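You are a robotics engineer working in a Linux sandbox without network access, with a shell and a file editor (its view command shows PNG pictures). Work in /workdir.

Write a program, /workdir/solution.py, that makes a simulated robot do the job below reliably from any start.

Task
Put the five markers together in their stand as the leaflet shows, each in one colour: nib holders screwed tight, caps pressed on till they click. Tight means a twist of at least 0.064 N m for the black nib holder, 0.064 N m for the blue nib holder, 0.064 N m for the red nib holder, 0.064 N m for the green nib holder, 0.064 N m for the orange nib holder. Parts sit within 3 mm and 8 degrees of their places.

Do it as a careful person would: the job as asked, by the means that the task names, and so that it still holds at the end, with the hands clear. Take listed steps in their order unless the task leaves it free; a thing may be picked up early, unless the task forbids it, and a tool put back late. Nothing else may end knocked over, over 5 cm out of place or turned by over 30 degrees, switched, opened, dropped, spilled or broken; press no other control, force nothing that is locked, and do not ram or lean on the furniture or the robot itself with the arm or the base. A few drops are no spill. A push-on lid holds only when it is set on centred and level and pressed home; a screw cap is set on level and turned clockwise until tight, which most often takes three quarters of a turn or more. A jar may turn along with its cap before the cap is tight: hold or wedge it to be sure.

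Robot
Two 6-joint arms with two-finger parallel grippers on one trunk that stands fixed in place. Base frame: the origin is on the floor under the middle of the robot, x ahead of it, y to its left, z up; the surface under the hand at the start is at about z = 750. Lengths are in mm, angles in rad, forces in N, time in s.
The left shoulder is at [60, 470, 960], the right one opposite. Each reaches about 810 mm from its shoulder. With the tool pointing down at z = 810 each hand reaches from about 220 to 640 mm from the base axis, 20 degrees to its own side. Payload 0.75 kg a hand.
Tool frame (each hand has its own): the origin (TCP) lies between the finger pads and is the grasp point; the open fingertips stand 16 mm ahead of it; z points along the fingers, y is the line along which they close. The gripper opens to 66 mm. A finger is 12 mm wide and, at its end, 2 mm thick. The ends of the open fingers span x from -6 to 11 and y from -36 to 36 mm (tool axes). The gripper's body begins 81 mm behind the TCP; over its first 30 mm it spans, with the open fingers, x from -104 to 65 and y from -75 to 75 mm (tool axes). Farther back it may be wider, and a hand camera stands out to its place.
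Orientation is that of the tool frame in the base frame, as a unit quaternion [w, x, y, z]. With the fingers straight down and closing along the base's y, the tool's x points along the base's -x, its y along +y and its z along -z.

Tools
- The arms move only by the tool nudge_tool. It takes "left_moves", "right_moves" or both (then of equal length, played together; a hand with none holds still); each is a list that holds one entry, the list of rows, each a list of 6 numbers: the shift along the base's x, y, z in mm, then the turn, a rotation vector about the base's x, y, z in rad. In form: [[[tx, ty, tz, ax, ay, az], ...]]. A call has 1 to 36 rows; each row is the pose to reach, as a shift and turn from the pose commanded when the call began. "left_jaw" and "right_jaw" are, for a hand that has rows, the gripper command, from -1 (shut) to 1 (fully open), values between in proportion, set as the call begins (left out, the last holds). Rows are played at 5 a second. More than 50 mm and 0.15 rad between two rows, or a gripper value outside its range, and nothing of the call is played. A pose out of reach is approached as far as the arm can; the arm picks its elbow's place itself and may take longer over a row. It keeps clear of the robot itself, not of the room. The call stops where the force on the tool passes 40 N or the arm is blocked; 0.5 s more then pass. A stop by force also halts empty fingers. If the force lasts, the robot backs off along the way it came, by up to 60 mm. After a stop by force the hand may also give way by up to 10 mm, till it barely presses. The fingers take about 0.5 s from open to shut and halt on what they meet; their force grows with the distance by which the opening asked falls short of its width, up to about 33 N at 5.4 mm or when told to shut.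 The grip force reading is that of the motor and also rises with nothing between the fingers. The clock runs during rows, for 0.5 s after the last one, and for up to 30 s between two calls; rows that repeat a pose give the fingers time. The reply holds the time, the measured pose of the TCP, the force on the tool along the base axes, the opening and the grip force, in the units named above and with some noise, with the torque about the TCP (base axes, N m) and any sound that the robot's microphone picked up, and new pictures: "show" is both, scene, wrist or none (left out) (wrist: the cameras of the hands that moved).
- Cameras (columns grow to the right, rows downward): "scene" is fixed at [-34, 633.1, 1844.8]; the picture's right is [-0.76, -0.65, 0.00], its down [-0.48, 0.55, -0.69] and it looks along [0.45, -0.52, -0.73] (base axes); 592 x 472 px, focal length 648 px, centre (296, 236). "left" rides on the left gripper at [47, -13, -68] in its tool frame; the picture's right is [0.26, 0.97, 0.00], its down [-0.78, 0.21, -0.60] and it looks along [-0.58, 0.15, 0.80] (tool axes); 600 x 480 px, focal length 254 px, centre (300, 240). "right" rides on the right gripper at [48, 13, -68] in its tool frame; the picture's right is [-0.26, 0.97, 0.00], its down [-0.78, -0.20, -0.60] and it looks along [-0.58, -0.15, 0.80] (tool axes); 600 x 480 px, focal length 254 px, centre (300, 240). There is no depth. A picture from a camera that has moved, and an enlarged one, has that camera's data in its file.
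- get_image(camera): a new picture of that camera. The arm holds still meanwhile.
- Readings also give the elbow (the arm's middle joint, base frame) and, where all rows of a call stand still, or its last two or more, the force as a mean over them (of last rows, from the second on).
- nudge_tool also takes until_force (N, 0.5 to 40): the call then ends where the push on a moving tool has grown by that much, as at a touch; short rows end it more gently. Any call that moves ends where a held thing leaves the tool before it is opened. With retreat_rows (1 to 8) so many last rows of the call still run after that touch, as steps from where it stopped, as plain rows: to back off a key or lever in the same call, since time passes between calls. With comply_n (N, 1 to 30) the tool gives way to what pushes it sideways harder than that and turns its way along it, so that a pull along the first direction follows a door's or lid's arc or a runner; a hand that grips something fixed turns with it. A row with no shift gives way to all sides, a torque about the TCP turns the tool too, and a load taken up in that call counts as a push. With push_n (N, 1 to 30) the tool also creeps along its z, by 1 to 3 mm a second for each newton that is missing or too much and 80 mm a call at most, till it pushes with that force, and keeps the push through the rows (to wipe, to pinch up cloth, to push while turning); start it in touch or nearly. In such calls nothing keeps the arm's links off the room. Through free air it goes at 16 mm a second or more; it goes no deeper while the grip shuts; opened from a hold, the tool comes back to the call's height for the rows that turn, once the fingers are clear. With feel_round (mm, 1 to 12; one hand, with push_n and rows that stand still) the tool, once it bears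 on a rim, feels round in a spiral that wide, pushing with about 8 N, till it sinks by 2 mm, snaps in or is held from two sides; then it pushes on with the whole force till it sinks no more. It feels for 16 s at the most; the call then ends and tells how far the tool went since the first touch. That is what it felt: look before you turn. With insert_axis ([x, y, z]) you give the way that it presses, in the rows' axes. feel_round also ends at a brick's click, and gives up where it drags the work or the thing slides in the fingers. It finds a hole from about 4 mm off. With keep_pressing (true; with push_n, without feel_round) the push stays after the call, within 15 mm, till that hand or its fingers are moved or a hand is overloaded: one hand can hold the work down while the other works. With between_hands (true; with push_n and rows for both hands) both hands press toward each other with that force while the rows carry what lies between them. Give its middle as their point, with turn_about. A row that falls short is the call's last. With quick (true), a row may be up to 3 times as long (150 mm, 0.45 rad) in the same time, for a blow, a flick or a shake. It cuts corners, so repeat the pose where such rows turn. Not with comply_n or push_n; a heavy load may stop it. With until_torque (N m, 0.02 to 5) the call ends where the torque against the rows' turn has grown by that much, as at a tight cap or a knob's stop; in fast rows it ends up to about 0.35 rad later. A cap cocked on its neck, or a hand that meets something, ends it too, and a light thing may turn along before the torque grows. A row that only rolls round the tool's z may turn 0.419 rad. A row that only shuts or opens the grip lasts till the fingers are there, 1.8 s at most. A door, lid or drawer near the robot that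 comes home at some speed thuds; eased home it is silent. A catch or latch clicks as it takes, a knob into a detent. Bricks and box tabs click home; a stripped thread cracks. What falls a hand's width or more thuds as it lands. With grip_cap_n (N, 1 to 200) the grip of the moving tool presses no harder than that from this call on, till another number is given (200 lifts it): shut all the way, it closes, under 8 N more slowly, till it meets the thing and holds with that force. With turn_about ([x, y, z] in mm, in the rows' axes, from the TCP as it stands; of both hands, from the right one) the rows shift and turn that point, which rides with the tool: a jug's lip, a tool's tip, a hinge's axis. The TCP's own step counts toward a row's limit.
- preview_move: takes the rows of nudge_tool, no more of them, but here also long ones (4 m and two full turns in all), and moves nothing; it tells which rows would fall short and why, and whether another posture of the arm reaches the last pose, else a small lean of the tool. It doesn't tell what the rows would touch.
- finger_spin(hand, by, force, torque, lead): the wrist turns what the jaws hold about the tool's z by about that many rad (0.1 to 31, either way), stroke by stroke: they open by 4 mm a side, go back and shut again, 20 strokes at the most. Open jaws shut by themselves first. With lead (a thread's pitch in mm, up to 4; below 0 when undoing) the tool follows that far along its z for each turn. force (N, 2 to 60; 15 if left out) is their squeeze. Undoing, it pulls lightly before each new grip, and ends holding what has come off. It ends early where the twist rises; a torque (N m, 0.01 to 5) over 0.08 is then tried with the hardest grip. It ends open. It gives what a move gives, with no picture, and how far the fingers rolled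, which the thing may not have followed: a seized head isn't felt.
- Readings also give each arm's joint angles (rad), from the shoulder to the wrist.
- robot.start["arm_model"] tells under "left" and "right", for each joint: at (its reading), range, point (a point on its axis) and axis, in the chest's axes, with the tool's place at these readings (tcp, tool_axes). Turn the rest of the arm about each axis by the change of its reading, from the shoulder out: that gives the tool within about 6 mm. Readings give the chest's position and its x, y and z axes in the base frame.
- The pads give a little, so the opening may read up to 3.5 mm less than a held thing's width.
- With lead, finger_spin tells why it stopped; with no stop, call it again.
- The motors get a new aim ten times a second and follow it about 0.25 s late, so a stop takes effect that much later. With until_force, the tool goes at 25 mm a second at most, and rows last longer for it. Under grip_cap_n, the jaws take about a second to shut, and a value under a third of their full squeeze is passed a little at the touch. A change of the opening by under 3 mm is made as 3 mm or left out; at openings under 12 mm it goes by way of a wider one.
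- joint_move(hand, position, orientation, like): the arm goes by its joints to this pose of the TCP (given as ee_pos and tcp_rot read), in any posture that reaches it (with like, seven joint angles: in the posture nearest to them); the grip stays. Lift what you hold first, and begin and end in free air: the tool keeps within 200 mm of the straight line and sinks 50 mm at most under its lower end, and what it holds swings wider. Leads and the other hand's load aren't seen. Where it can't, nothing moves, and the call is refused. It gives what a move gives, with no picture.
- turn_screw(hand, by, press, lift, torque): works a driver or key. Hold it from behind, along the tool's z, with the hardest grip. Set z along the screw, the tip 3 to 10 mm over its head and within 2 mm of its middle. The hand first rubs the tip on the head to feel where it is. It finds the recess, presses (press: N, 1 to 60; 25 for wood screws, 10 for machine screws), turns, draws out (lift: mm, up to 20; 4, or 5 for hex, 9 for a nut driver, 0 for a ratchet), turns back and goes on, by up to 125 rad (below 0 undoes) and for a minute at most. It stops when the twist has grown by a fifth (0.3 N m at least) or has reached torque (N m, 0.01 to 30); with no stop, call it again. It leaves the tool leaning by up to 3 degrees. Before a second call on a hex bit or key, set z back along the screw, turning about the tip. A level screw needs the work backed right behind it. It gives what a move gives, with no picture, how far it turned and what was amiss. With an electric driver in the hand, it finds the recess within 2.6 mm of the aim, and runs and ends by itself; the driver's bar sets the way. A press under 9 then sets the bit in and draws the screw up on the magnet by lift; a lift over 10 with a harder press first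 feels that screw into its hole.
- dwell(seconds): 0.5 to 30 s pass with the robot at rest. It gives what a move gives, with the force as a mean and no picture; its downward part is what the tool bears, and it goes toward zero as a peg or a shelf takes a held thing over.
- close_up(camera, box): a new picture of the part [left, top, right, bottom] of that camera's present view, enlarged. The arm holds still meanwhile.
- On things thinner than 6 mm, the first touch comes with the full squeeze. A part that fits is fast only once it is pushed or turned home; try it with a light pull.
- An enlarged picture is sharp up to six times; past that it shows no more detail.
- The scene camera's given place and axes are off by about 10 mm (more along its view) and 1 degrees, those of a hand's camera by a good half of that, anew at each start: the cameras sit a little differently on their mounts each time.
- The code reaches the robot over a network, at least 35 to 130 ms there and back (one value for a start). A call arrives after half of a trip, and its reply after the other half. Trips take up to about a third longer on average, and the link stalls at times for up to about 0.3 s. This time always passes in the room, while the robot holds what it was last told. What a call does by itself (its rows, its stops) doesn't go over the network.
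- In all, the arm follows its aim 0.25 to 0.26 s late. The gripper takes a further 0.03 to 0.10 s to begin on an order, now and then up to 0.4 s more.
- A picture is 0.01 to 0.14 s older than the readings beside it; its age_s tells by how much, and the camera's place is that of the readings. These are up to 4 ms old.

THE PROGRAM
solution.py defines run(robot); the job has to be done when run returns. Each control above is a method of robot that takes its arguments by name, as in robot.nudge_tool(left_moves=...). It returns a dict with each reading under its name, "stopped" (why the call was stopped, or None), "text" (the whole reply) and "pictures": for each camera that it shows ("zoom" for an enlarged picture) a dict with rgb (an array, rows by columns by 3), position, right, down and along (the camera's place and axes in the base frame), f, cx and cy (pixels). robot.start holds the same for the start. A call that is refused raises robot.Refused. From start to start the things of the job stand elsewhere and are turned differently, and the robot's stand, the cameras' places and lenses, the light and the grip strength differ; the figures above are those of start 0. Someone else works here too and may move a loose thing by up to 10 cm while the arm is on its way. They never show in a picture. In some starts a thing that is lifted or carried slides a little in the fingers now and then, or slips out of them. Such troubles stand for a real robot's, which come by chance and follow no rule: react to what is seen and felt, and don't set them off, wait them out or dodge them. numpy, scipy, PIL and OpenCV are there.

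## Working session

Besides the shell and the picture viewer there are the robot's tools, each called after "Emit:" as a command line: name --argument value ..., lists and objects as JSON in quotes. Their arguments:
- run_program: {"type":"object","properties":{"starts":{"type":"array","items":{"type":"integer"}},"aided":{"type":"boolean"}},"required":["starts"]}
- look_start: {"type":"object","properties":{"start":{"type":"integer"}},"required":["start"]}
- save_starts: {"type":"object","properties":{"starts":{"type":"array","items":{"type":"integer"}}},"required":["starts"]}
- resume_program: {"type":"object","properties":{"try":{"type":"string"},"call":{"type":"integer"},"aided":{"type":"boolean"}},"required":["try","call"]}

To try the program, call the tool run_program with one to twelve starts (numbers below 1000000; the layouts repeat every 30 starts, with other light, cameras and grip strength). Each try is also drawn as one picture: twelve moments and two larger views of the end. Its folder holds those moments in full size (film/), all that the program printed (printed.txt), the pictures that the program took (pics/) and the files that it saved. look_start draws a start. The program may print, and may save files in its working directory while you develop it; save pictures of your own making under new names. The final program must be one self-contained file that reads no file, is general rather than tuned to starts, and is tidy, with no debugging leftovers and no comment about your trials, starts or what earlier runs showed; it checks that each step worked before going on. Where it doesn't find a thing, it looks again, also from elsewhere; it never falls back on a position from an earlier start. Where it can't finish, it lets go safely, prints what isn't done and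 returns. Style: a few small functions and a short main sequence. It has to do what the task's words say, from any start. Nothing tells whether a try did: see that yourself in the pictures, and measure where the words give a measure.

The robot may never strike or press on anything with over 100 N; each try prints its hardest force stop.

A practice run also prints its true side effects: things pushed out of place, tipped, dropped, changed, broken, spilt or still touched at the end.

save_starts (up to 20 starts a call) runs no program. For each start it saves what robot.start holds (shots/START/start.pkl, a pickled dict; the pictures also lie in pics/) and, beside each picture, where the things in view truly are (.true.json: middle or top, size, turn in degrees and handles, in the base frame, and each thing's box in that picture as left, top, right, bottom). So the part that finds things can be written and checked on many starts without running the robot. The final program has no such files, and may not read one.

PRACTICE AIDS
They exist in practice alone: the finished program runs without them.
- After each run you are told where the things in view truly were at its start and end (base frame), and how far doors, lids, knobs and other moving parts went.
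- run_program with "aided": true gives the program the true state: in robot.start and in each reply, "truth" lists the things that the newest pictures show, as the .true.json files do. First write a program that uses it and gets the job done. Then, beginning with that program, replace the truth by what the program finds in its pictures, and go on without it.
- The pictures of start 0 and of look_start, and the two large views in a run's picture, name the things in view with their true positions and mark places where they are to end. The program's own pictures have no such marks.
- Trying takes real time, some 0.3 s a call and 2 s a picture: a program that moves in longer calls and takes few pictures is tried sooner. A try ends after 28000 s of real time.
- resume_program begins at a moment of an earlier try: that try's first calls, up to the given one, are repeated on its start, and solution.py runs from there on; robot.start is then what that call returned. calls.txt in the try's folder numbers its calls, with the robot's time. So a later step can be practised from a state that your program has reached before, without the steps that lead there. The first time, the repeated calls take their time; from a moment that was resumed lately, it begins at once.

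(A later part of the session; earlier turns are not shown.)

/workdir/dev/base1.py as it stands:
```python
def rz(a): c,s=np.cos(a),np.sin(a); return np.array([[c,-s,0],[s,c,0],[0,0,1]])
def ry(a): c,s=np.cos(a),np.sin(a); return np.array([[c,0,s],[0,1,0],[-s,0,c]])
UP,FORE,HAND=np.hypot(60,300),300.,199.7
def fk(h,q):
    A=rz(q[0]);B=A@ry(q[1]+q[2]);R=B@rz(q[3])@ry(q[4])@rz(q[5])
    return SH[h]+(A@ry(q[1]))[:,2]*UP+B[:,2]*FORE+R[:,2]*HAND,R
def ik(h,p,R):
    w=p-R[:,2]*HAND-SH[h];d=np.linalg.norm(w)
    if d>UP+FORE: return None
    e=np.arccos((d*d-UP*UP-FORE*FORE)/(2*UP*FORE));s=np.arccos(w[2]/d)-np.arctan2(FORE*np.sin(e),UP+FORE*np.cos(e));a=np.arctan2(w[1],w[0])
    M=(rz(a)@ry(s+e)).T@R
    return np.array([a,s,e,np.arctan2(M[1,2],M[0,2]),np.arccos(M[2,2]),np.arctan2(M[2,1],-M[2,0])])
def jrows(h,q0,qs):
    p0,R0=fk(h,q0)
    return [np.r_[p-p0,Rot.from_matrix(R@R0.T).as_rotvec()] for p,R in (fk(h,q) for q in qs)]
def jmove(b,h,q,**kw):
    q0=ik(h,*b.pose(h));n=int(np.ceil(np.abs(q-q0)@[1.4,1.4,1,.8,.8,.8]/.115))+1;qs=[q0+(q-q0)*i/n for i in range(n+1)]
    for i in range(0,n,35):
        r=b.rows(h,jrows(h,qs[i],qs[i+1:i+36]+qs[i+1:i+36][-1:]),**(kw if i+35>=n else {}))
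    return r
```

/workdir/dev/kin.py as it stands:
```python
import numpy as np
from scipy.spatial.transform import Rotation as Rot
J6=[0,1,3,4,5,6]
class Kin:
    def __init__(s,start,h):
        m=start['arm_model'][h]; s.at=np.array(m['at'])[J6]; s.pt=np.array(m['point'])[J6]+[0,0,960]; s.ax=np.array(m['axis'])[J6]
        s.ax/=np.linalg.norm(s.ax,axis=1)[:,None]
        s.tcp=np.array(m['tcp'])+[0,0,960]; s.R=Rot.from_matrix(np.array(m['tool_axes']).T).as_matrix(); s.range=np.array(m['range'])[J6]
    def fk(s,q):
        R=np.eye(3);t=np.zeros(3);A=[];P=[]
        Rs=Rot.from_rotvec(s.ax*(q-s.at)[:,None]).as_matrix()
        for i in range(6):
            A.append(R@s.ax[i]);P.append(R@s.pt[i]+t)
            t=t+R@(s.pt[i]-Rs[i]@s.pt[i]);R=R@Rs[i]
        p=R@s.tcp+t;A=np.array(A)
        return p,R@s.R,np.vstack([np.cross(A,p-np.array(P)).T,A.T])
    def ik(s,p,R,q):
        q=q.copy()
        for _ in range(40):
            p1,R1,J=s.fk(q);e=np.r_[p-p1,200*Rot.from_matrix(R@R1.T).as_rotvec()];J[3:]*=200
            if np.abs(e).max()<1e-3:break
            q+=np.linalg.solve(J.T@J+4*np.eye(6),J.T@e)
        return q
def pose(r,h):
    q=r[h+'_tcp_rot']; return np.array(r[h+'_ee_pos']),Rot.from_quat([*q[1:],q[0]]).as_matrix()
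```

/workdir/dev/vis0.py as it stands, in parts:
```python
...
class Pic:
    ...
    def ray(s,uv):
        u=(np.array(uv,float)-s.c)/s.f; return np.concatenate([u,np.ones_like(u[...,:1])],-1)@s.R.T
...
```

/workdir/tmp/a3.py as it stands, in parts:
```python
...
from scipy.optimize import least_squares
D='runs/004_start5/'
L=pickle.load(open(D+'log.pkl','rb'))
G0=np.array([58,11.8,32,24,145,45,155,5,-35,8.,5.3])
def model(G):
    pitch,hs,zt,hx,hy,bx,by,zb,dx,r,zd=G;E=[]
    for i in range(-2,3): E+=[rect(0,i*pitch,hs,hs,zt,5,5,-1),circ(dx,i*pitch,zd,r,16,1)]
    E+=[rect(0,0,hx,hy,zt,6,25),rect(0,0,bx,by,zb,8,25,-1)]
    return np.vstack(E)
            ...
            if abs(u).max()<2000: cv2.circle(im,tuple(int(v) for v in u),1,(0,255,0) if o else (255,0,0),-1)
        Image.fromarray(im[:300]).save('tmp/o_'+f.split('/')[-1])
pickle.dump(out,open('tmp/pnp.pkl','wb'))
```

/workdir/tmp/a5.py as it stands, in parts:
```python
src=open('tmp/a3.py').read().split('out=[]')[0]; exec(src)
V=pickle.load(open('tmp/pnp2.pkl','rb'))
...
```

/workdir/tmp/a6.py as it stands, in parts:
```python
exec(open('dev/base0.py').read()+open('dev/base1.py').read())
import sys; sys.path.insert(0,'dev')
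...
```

View /workdir/tmp/m.png

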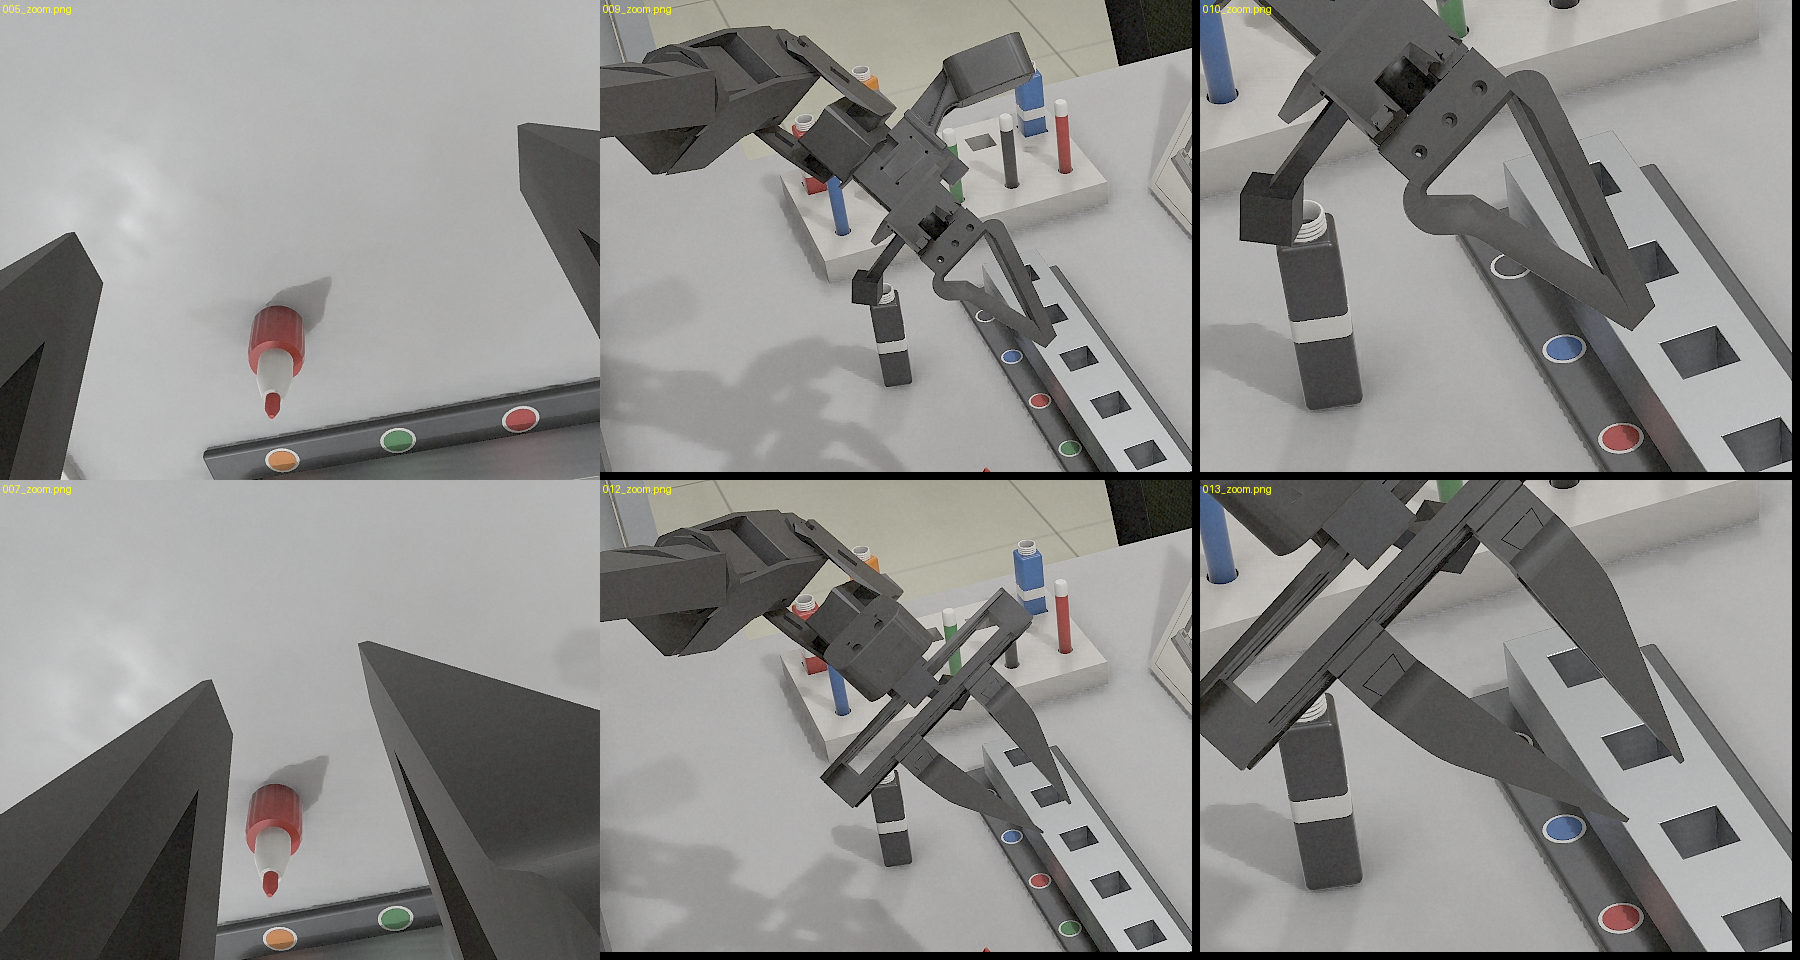

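```bash
cd /workdir; cat > tmp/a7.py <<'E'
import sys,pickle; sys.path.insert(0,'dev')
from vis0 import *
from kin import pose
D='runs/005_start6/';L=pickle.load(open(D+'log.pkl','rb'))
def meas(f,i,ax,pts,off):
    p=Pic(D+'pics/'+f);t,R=pose(L[i],'right');o=[]
    for k,u in pts.items():
        d=R.T@p.ray(np.array(u[:2])-off);c=R.T@(p.p-t);o.append(c+d*((u[2] if len(u)>2 else 0)-c[ax])/d[ax])
    return dict(zip(pts,o))
def show(m,ref,r2=None):
    o=np.mean([m[k] for k in ref],0)
    print({k:(v-o+[0,0,16]).round(1).tolist() for k,v in m.items()})
show(meas('010_zoom.png',8,1,dict(tip1=(1634,331),tip2=(1655,305),sh1=(1419,229),sh1b=(1403,203),sh2=(1547,84),sh2b=(1525,70),b1=(1379,150),b2=(1471,48),b3=(1411,180),b4=(1506,79),inner=(1603,274),cam1=(1241,238),cam2=(1251,172),cam3=(1292,246),cam4=(1304,197),rail=(1280,112)),[1200,0]),['tip1','tip2'])
show(meas('009_zoom.png',8,1,dict(tip1=(1046,348),tip2=(1057,335),d1=(1018,32),d2=(1034,80),d3=(945,60),d4=(960,110),d5=(912,105),m1=(968,168),m2=(853,180),m3=(872,238),w1=(800,140),w2=(838,185),w3=(896,108)),[600,0]),['tip1','tip2'])
show(meas('013_zoom.png',11,0,dict(tip1=(1629,818),tip2=(1680,763),o1=(1626,822),o2=(1684,760),i1=(1418,668),i2=(1517,577),b1=(1382,628),b2=(1478,540),k1=(1450,752),k2=(1617,600),c1=(1337,677),c2=(1527,487)),[1200,480]),['tip1','tip2'])
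show(meas('012_zoom.png',11,0,dict(tip1=(1043,832),tip2=(1069,803),r1=(856,807),r2=(821,777),r3=(1033,620),r4=(1002,588),m1=(874,703),m2=(930,640)),[600,480]),['tip1','tip2'])
E
python3 tmp/a7.py
cat > tmp/a8.py <<'E'
import sys
s=open('tmp/a3.py').read().replace("runs/004_start5/",f"runs/005_start{sys.argv[1]}/").replace("[58,11.8,32,24,145,45,155,5,-35,8.,5.3]","[58,11.4,35,23.85,144.85,45,155,5,-34,8.85,5.7]").replace("[3:]:\n        p=Pic","[1:]:\n        p=Pic").replace("tmp/pnp.pkl",f"tmp/pnp_{sys.argv[1]}.pkl").replace("Image.fromarray(im[:300]).save","#")
exec(s)
E
(OMP_NUM_THREADS=1 python3 tmp/a8.py 5 > tmp/o5.txt & OMP_NUM_THREADS=1 python3 tmp/a8.py 13 > tmp/o13.txt; wait); awk '{printf "%s/%s ",$2,$3}' tmp/o5.txt tmp/o13.txt
```

```text
223/0.14 237/0.15 221/0.15 217/0.12 185/0.09 233/0.08 224/0.11 260/0.13 223/0.1 252/0.13 253/0.12 237/0.14 252/0.13 249/0.12 211/0.12 231/0.15 246/0.13 233/0.11 248/0.17 262/0.15 211/0.14 221/0.14 228/0.14 214/0.15 220/0.15 271/0.15 206/0.13 199/0.12 209/0.14 227/0.11 219/0.17 244/0.11 224/0.1 208/0.11 208/0.1 186/0.12 191/0.2 155/0.24 192/0.17 188/0.17 223/0.11 250/0.2 227/0.19 181/0.17 184/0.2 205/0.15 200/0.16 200/0.17 219/0.14 200/0.21 184/0.21 197/0.19 176/0.16 225/0.21 209/0.19 210/0.24 210/0.21 232/0.2 212/0.15 237/0.22 242/0.3 216/0.18 219/0.21 218/0.18 213/0.2 211/0.2 204/0.22 217/0.17 189/0.21 203/0.34 196/0.3 186/0.3 211/0.12 209/0.16 156/0.14 173/0.13 154/0.18 197/0.13 192/0.12 206/0.12 195/0.17 184/0.17 203/0.17 161/0.18 245/0.13 221/0.14 208/0.11 164/0.1 240/0.11 234/0.13 205/0.12 156/0.19 170/0.11 218/0.18 216/0.15 217/0.16 212/0.18 134/0.17 189/0.19 85/0.13 111/0.14 163/0.13 196/0.2 210/0.16 207/0.09 157/0.18 166/0.18 155/0.16 216/0.09 121/0.09 129/0.1 174/0.12 243/0.11 241/0.13 227/0.12 191/0.17 175/0.13 232/0.17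 236/0.15 228/0.17 203/0.11 191/0.11 222/0.14 177/0.1 238/0.14 227/0.14 224/0.08 210/0.12 197/0.11 235/0.21 227/0.19 245/0.25 233/0.14 213/0.13 233/0.14 218/0.15 188/0.11 257/0.14 208/0.16 220/0.18 211/0.26 234/0.17 236/0.16 237/0.18 Traceback (most recent call last):
  File "/workdir/tmp/a7.py", line 13, in <module>
    show(meas('010_zoom.png',8,1,dict(tip1=(1634,331),tip2=(1655,305),sh1=(1419,229),sh1b=(1403,203),sh2=(1547,84),sh2b=(1525,70),b1=(1379,150),b2=(1471,48),b3=(1411,180),b4=(1506,79),inner=(1603,274),cam1=(1241,238),cam2=(1251,172),cam3=(1292,246),cam4=(1304,197),rail=(1280,112)),[1200,0]),['tip1','tip2'])
         ~~~~^^^^^^^^^^^^^^^^^^^^^^^^^^^^^^^^^^^^^^^^^^^^^^^^^^^^^^^^^^^^^^^^^^^^^^^^^^^^^^^^^^^^^^^^^^^^^^^^^^^^^^^^^^^^^^^^^^^^^^^^^^^^^^^^^^^^^^^^^^^^^^^^^^^^^^^^^^^^^^^^^^^^^^^^^^^^^^^^^^^^^^^^^^^^^^^^^^^^^^^^^^^^^^^^^^^^^^^^^^^^^^^^^^^^^^^^^^^^^^^^^^^^^^^^^^^^^^^^^^^^^^^^^^^^^^^^^^^^^^
  File "/workdir/tmp/a7.py", line 6, in meas
    p=Pic(D+'pics/'+f);t,R=pose(L[i],'right');o=[]
                           ~~~~^^^^^^^^^^^^^^
  File "/workdir/dev/kin.py", line 25, in pose
    q=r[h+'_tcp_rot']; return np.array(r[h+'_ee_pos']),Rot.from_quat([*q[1:],q[0]]).as_matrix()
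      ~^^^^^^^^^^^^^^
KeyError: 'right_tcp_rot'
```

```bash
cd /workdir; sed -i "s/png',8,1/png',7,1/; s/png',11,0/png',10,0/" tmp/a7.py; python3 tmp/a7.py 2>&1 | tail -4
cat > tmp/a9.py <<'E'
exec(open('dev/base0.py').read()+open('dev/base1.py').read())
src=open('tmp/a3.py').read().split('out=[]')[0]; exec(src)
G0=np.array([58,11.4,35,23.85,144.85,45,155,5,-34,8.85,5.7]);E=model(G0)
def jac(h,q,off):
    p,R=fk(h,q);J=[]
    for e in np.eye(6):
        p1,R1=fk(h,q+1e-5*e);J.append(np.r_[(p1+R1@off-p-R@off)/57.3,Rot.from_matrix(R1@R.T).as_rotvec()]/1e-5)
    return np.array(J).T
def skew(v): return np.cross(np.eye(3),v)
for st in (5,13):
  V=pickle.load(open(f'tmp/pnp_{st}.pkl','rb'));L=pickle.load(open(f'runs/005_start{st}/log.pkl','rb'));tm=[l['time'] for l in L]
  for h in ('left','right'):
    B={};Y=[];Wt=[];Q=[]
    for v in V:
        if v['h']!=h or v['ok'].sum()<130: continue
        p,R=pose(v['l'],h);q=ik(h,p,R);qp=ik(h,*pose(L[tm.index(v['l']['time'])-1],h));off=R.T@(v['p0']+[515,0,750]-p)
        def res(x):
            X=(E[v['ok'],:3]-v['p0']-x[:3])@(Rot.from_rotvec(x[3:]/57.3).as_matrix()@v['R0']);return ((X[:,:2]/X[:,2:]*254.3+[300,240]-v['tg'][v['ok']])*v['n'][v['ok']]).sum(1)
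        y=np.r_[v['x'][:3],v['R0']@v['x'][3:]];Jp=np.array([(res(y+1e-4*e)-res(y))/1e-4 for e in np.eye(6)]).T
        C=np.linalg.inv(Jp.T@Jp)*.6**2+np.diag([.15]*3+[.05]*3)**2;Wt.append(np.linalg.cholesky(np.linalg.inv(C)).T);Y.append(y);Q.append(q)
        J=jac(h,q,off);Jt=jac(h,q,np.zeros(3));Z=np.zeros((3,3));Jr=np.vstack([J[:3]-Jt[:3],J[3:]])
        g=-jac(h,q,np.array([-10,0,-100.]))[2]*57.3/100
        b=dict(base=np.vstack([np.eye(3),Z]),yaw=np.r_[np.cross([0,0,1],v['p0'])/57.3,0,0,1][:,None],tilt=np.vstack([-skew(v['p0'])/57.3,np.eye(3)])[:,:2],camt=np.vstack([R,Z]),camr=np.vstack([Z,R]),joint=J,jrot=Jr,play=J*np.sign(q-qp),sag=(J*g)[:,1:],gsign=(J*np.tanh(g*30))[:,3:])
        for k in b:B.setdefault(k,[]).append(b[k])
    Wt=np.array(Wt);Y=np.array(Y);print('=====',st,h,len(Y))
    for c in (('joint',),('jrot',),('joint','jrot'),('joint','play'),('joint','sag'),('joint','sag','play','gsign')):
        c=('base','yaw','camt','camr')+c;A=np.concatenate([B[k] for k in c],2);Aw=(Wt@A).reshape(-1,A.shape[2]);yw=(Wt@Y[...,None]).ravel()
        pr=np.concatenate([np.full(B[k][0].shape[1],dict(base=.002,camt=.02,camr=2).get(k,.2)) for k in c])
        s=np.linalg.solve(Aw.T@Aw+np.diag(pr),Aw.T@yw);r=Y-A@s;i=np.cumsum([0]+[B[k][0].shape[1] for k in c])
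        print('chi',np.std(yw-Aw@s).round(2),r.std(0),' '.join(f'{k}{s[a:b]}' for k,a,b in zip(c,i,i[1:]) if k in c[4:] or len(c)>7 or c[4:]==('joint',)))
E
python3 tmp/a9.py
```

```text
{'tip1': [4.8, 0.0, 16.0], 'tip2': [-4.8, 0.0, 16.0], 'sh1': [20.1, 0.0, -50.5], 'sh1b': [17.1, 0.0, -58.6], 'sh2': [-35.1, 0.0, -48.0], 'sh2b': [-34.3, 0.0, -55.4], 'b1': [9.6, 0.0, -73.2], 'b2': [-29.5, 0.0, -71.2], 'b3': [10.6, 0.0, -60.9], 'b4': [-28.9, 0.0, -58.0], 'inner': [-2.5, 0.0, -1.4], 'cam1': [53.1, 0.0, -87.7], 'cam2': [36.8, 0.0, -97.1], 'cam3': [46.1, 0.0, -75.2], 'cam4': [33.1, 0.0, -81.3], 'rail': [18.5, 0.0, -101.3]}
{'tip1': [5.0, 0.0, 15.9], 'tip2': [-5.0, 0.0, 16.1], 'd1': [-127.9, 0.0, -111.2], 'd2': [-112.4, 0.0, -86.9], 'd3': [-88.3, 0.0, -133.0], 'd4': [-71.5, 0.0, -108.7], 'd5': [-56.2, 0.0, -131.3], 'm1': [-48.4, 0.0, -84.5], 'm2': [-1.7, 0.0, -130.3], 'm3': [17.5, 0.0, -101.6], 'w1': [-0.7, 0.0, -166.8], 'w2': [5.8, 0.0, -135.0], 'w3': [-49.1, 0.0, -137.2]}
{'tip1': [0.0, -10.9, 15.3], 'tip2': [0.0, 10.9, 16.7], 'o1': [0.0, -12.3, 15.3], 'o2': [0.0, 12.3, 17.1], 'i1': [0.0, -15.2, -59.0], 'i2': [0.0, 23.0, -53.6], 'b1': [0.0, -12.7, -74.0], 'b2': [0.0, 24.2, -68.8], 'k1': [0.0, -28.3, -36.8], 'k2': [0.0, 36.1, -27.2], 'c1': [0.0, -31.7, -75.1], 'c2': [0.0, 45.0, -67.6]}
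{'tip1': [0.0, -11.4, 15.4], 'tip2': [0.0, 11.4, 16.6], 'r1': [0.0, -67.6, -77.5], 'r2': [0.0, -66.5, -103.7], 'r3': [0.0, 81.4, -67.1], 'r4': [0.0, 84.3, -92.6], 'm1': [0.0, -14.4, -107.2], 'm2': [0.0, 34.2, -105.4]}
===== 5 left 36
chi 0.85 [0.66 0.23 0.56 0.08 0.2  0.03] base[ 6.41  3.79 -0.88] yaw[0.06] camt[ 1.58 -1.44  3.11] camr[-0.23 -0.77 -0.21] joint[ 0.88 -0.16 -0.   -3.31  1.55 -2.  ]
chi 5.68 [2.38 2.5  4.19 0.51 0.56 0.31] jrot[ 3.2  -0.38 -0.38 -3.77  2.35 -2.82]
chi 0.76 [0.6  0.24 0.52 0.07 0.18 0.03] joint[ 0.92 -0.17  0.01 -3.29  1.5  -1.14] jrot[-0.25  0.01  0.01 -0.08  0.02 -1.14]
chi 0.84 [0.66 0.22 0.54 0.08 0.2  0.03] joint[ 0.89 -0.16 -0.01 -3.31  1.56 -2.01] play[ 0.   -0.    0.01 -0.01 -0.   -0.  ]
chi 0.82 [0.65 0.23 0.54 0.07 0.2  0.03] joint[ 0.89 -0.28  0.24 -3.31  1.6  -1.98] sag[ 0.01 -0.08 -0.1  -0.07  0.04]
chi 0.81 [0.64 0.22 0.54 0.07 0.2  0.03] base[ 6.48  3.65 -1.78] yaw[0.07] camt[ 1.54 -1.4   2.61] camr[-0.23 -0.72 -0.21] joint[ 0.89 -0.28  0.2  -3.31  1.6  -1.99] sag[ 0.02 -0.07 -0.08 -0.07  1.27] play[ 0.   -0.    0.   -0.01 -0.   -0.  ] gsign[-0.01 -0.   -0.06]
===== 5 right 36
chi 1.19 [1.08 0.42 1.22 0.14 0.34 0.08] base[-8.   -2.48 -2.15] yaw[-0.29] camt[ 0.67  5.8  -1.65] camr[ 0.14  0.01 -0.11] joint[ 0.17  0.02 -0.4  -0.05 -1.88 -1.04]
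chi 4.62 [1.76 2.78 2.29 0.19 0.37 0.13] jrot[-0.56 -0.24 -0.24 -0.1  -2.03 -1.62]
chi 1.16 [1.14 0.44 1.22 0.13 0.35 0.07] joint[ 0.19  0.03 -0.32 -0.04 -1.97 -0.53] jrot[-0.18 -0.06 -0.06 -0.05  0.15 -0.53]
chi 1.17 [1.07 0.42 1.22 0.14 0.33 0.08] joint[ 0.17 -0.01 -0.41 -0.06 -1.87 -1.04] play[-0.    0.02  0.01  0.01  0.01 -0.01]
chi 1.16 [1.08 0.41 1.21 0.13 0.34 0.08] joint[ 0.17 -0.1  -0.25 -0.05 -1.84 -1.05] sag[ 0.02 -0.06 -0.12 -0.08  0.88]
chi 1.14 [1.08 0.41 1.21 0.13 0.33 0.08] base[-8.07 -2.48 -3.33] yaw[-0.3] camt[ 0.5   5.77 -2.22] camr[ 0.14  0.09 -0.12] joint[ 0.17 -0.07 -0.29 -0.05 -1.83 -1.03] sag[ 0.01 -0.05 -0.12 -0.01 -0.01] play[ 0.    0.01  0.01  0.01  0.   -0.01] gsign[ 0.   -0.02  0.04]
===== 13 left 34
chi 1.44 [0.77 0.51 0.83 0.12 0.24 0.08] base[-4.93 -8.95 -2.3 ] yaw[-0.39] camt[-4.25  0.69  0.85] camr[ 0.14 -0.24 -0.13] joint[-1.51  0.14 -0.12  6.55 -0.01 -1.1 ]
chi 10.3 [5.5  5.05 9.67 1.32 1.54 0.6 ] jrot[-7.11  0.5   0.5   7.57 -1.18 -8.93]
chi 1.2 [0.86 0.49 0.87 0.12 0.26 0.06] joint[-1.58  0.02 -0.16  6.47  0.1  -0.5 ] jrot[ 0.46  0.06  0.06  0.23 -0.08 -0.5 ]
chi 1.42 [0.78 0.5  0.8  0.12 0.24 0.08] joint[-1.5   0.11 -0.1   6.54  0.   -1.07] play[-0.   -0.01  0.    0.    0.02  0.01]
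chi 1.41 [0.77 0.52 0.83 0.13 0.24 0.07] joint[-1.51  0.36 -0.33  6.53 -0.02 -1.09] sag[-0.03  0.05  0.11  0.08  1.24]
chi 1.36 [0.78 0.52 0.8  0.14 0.24 0.06] base[-5.04 -8.76 -1.94] yaw[-0.39] camt[-4.38  0.49  1.25] camr[ 0.11 -0.25 -0.17] joint[-1.5   0.39 -0.53  6.52 -0.01 -1.05] sag[-0.04  0.12  0.13 -0.03  1.3 ] play[-0.01 -0.02  0.    0.    0.01  0.01] gsign[-0.    0.02  0.01]
===== 13 right 34
chi 0.97 [0.93 0.34 0.78 0.08 0.26 0.04] base[-2.73 -1.9  -2.47] yaw[-0.23] camt[ 3.89 -2.68 -3.84] camr[ 0.22  0.51 -0.43] joint[-0.16 -0.27 -0.05  1.1  -0.97 -3.95]
chi 2.95 [1.73 1.52 1.34 0.15 0.26 0.1 ] jrot[-0.85 -0.18 -0.18  1.41 -1.03 -4.8 ]
chi 0.9 [0.85 0.33 0.77 0.09 0.24 0.05] joint[-0.21 -0.41 -0.09  1.15 -0.95 -2.06] jrot[ 0.27  0.1   0.1  -0.02 -0.07 -2.06]
chi 0.96 [0.92 0.34 0.78 0.08 0.26 0.04] joint[-0.16 -0.26 -0.05  1.1  -0.98 -3.97] play[ 0.   -0.01 -0.    0.   -0.01 -0.  ]
chi 0.94 [0.91 0.34 0.77 0.08 0.26 0.04] joint[-0.15  0.09 -0.4   1.1  -0.95 -3.98] sag[-0.05  0.07 -0.07 -0.02  0.65]
chi 0.93 [0.9  0.33 0.78 0.09 0.26 0.04] base[-3.16 -2.33 -2.26] yaw[-0.23] camt[ 3.73 -2.6  -3.84] camr[ 0.22  0.53 -0.39] joint[-0.16  0.11 -0.39  1.1  -0.96 -3.98] sag[-0.05  0.07 -0.07  0.01  0.46] play[-0.    0.   -0.    0.   -0.02 -0.  ] gsign[ 0.   -0.02  0.01]
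```

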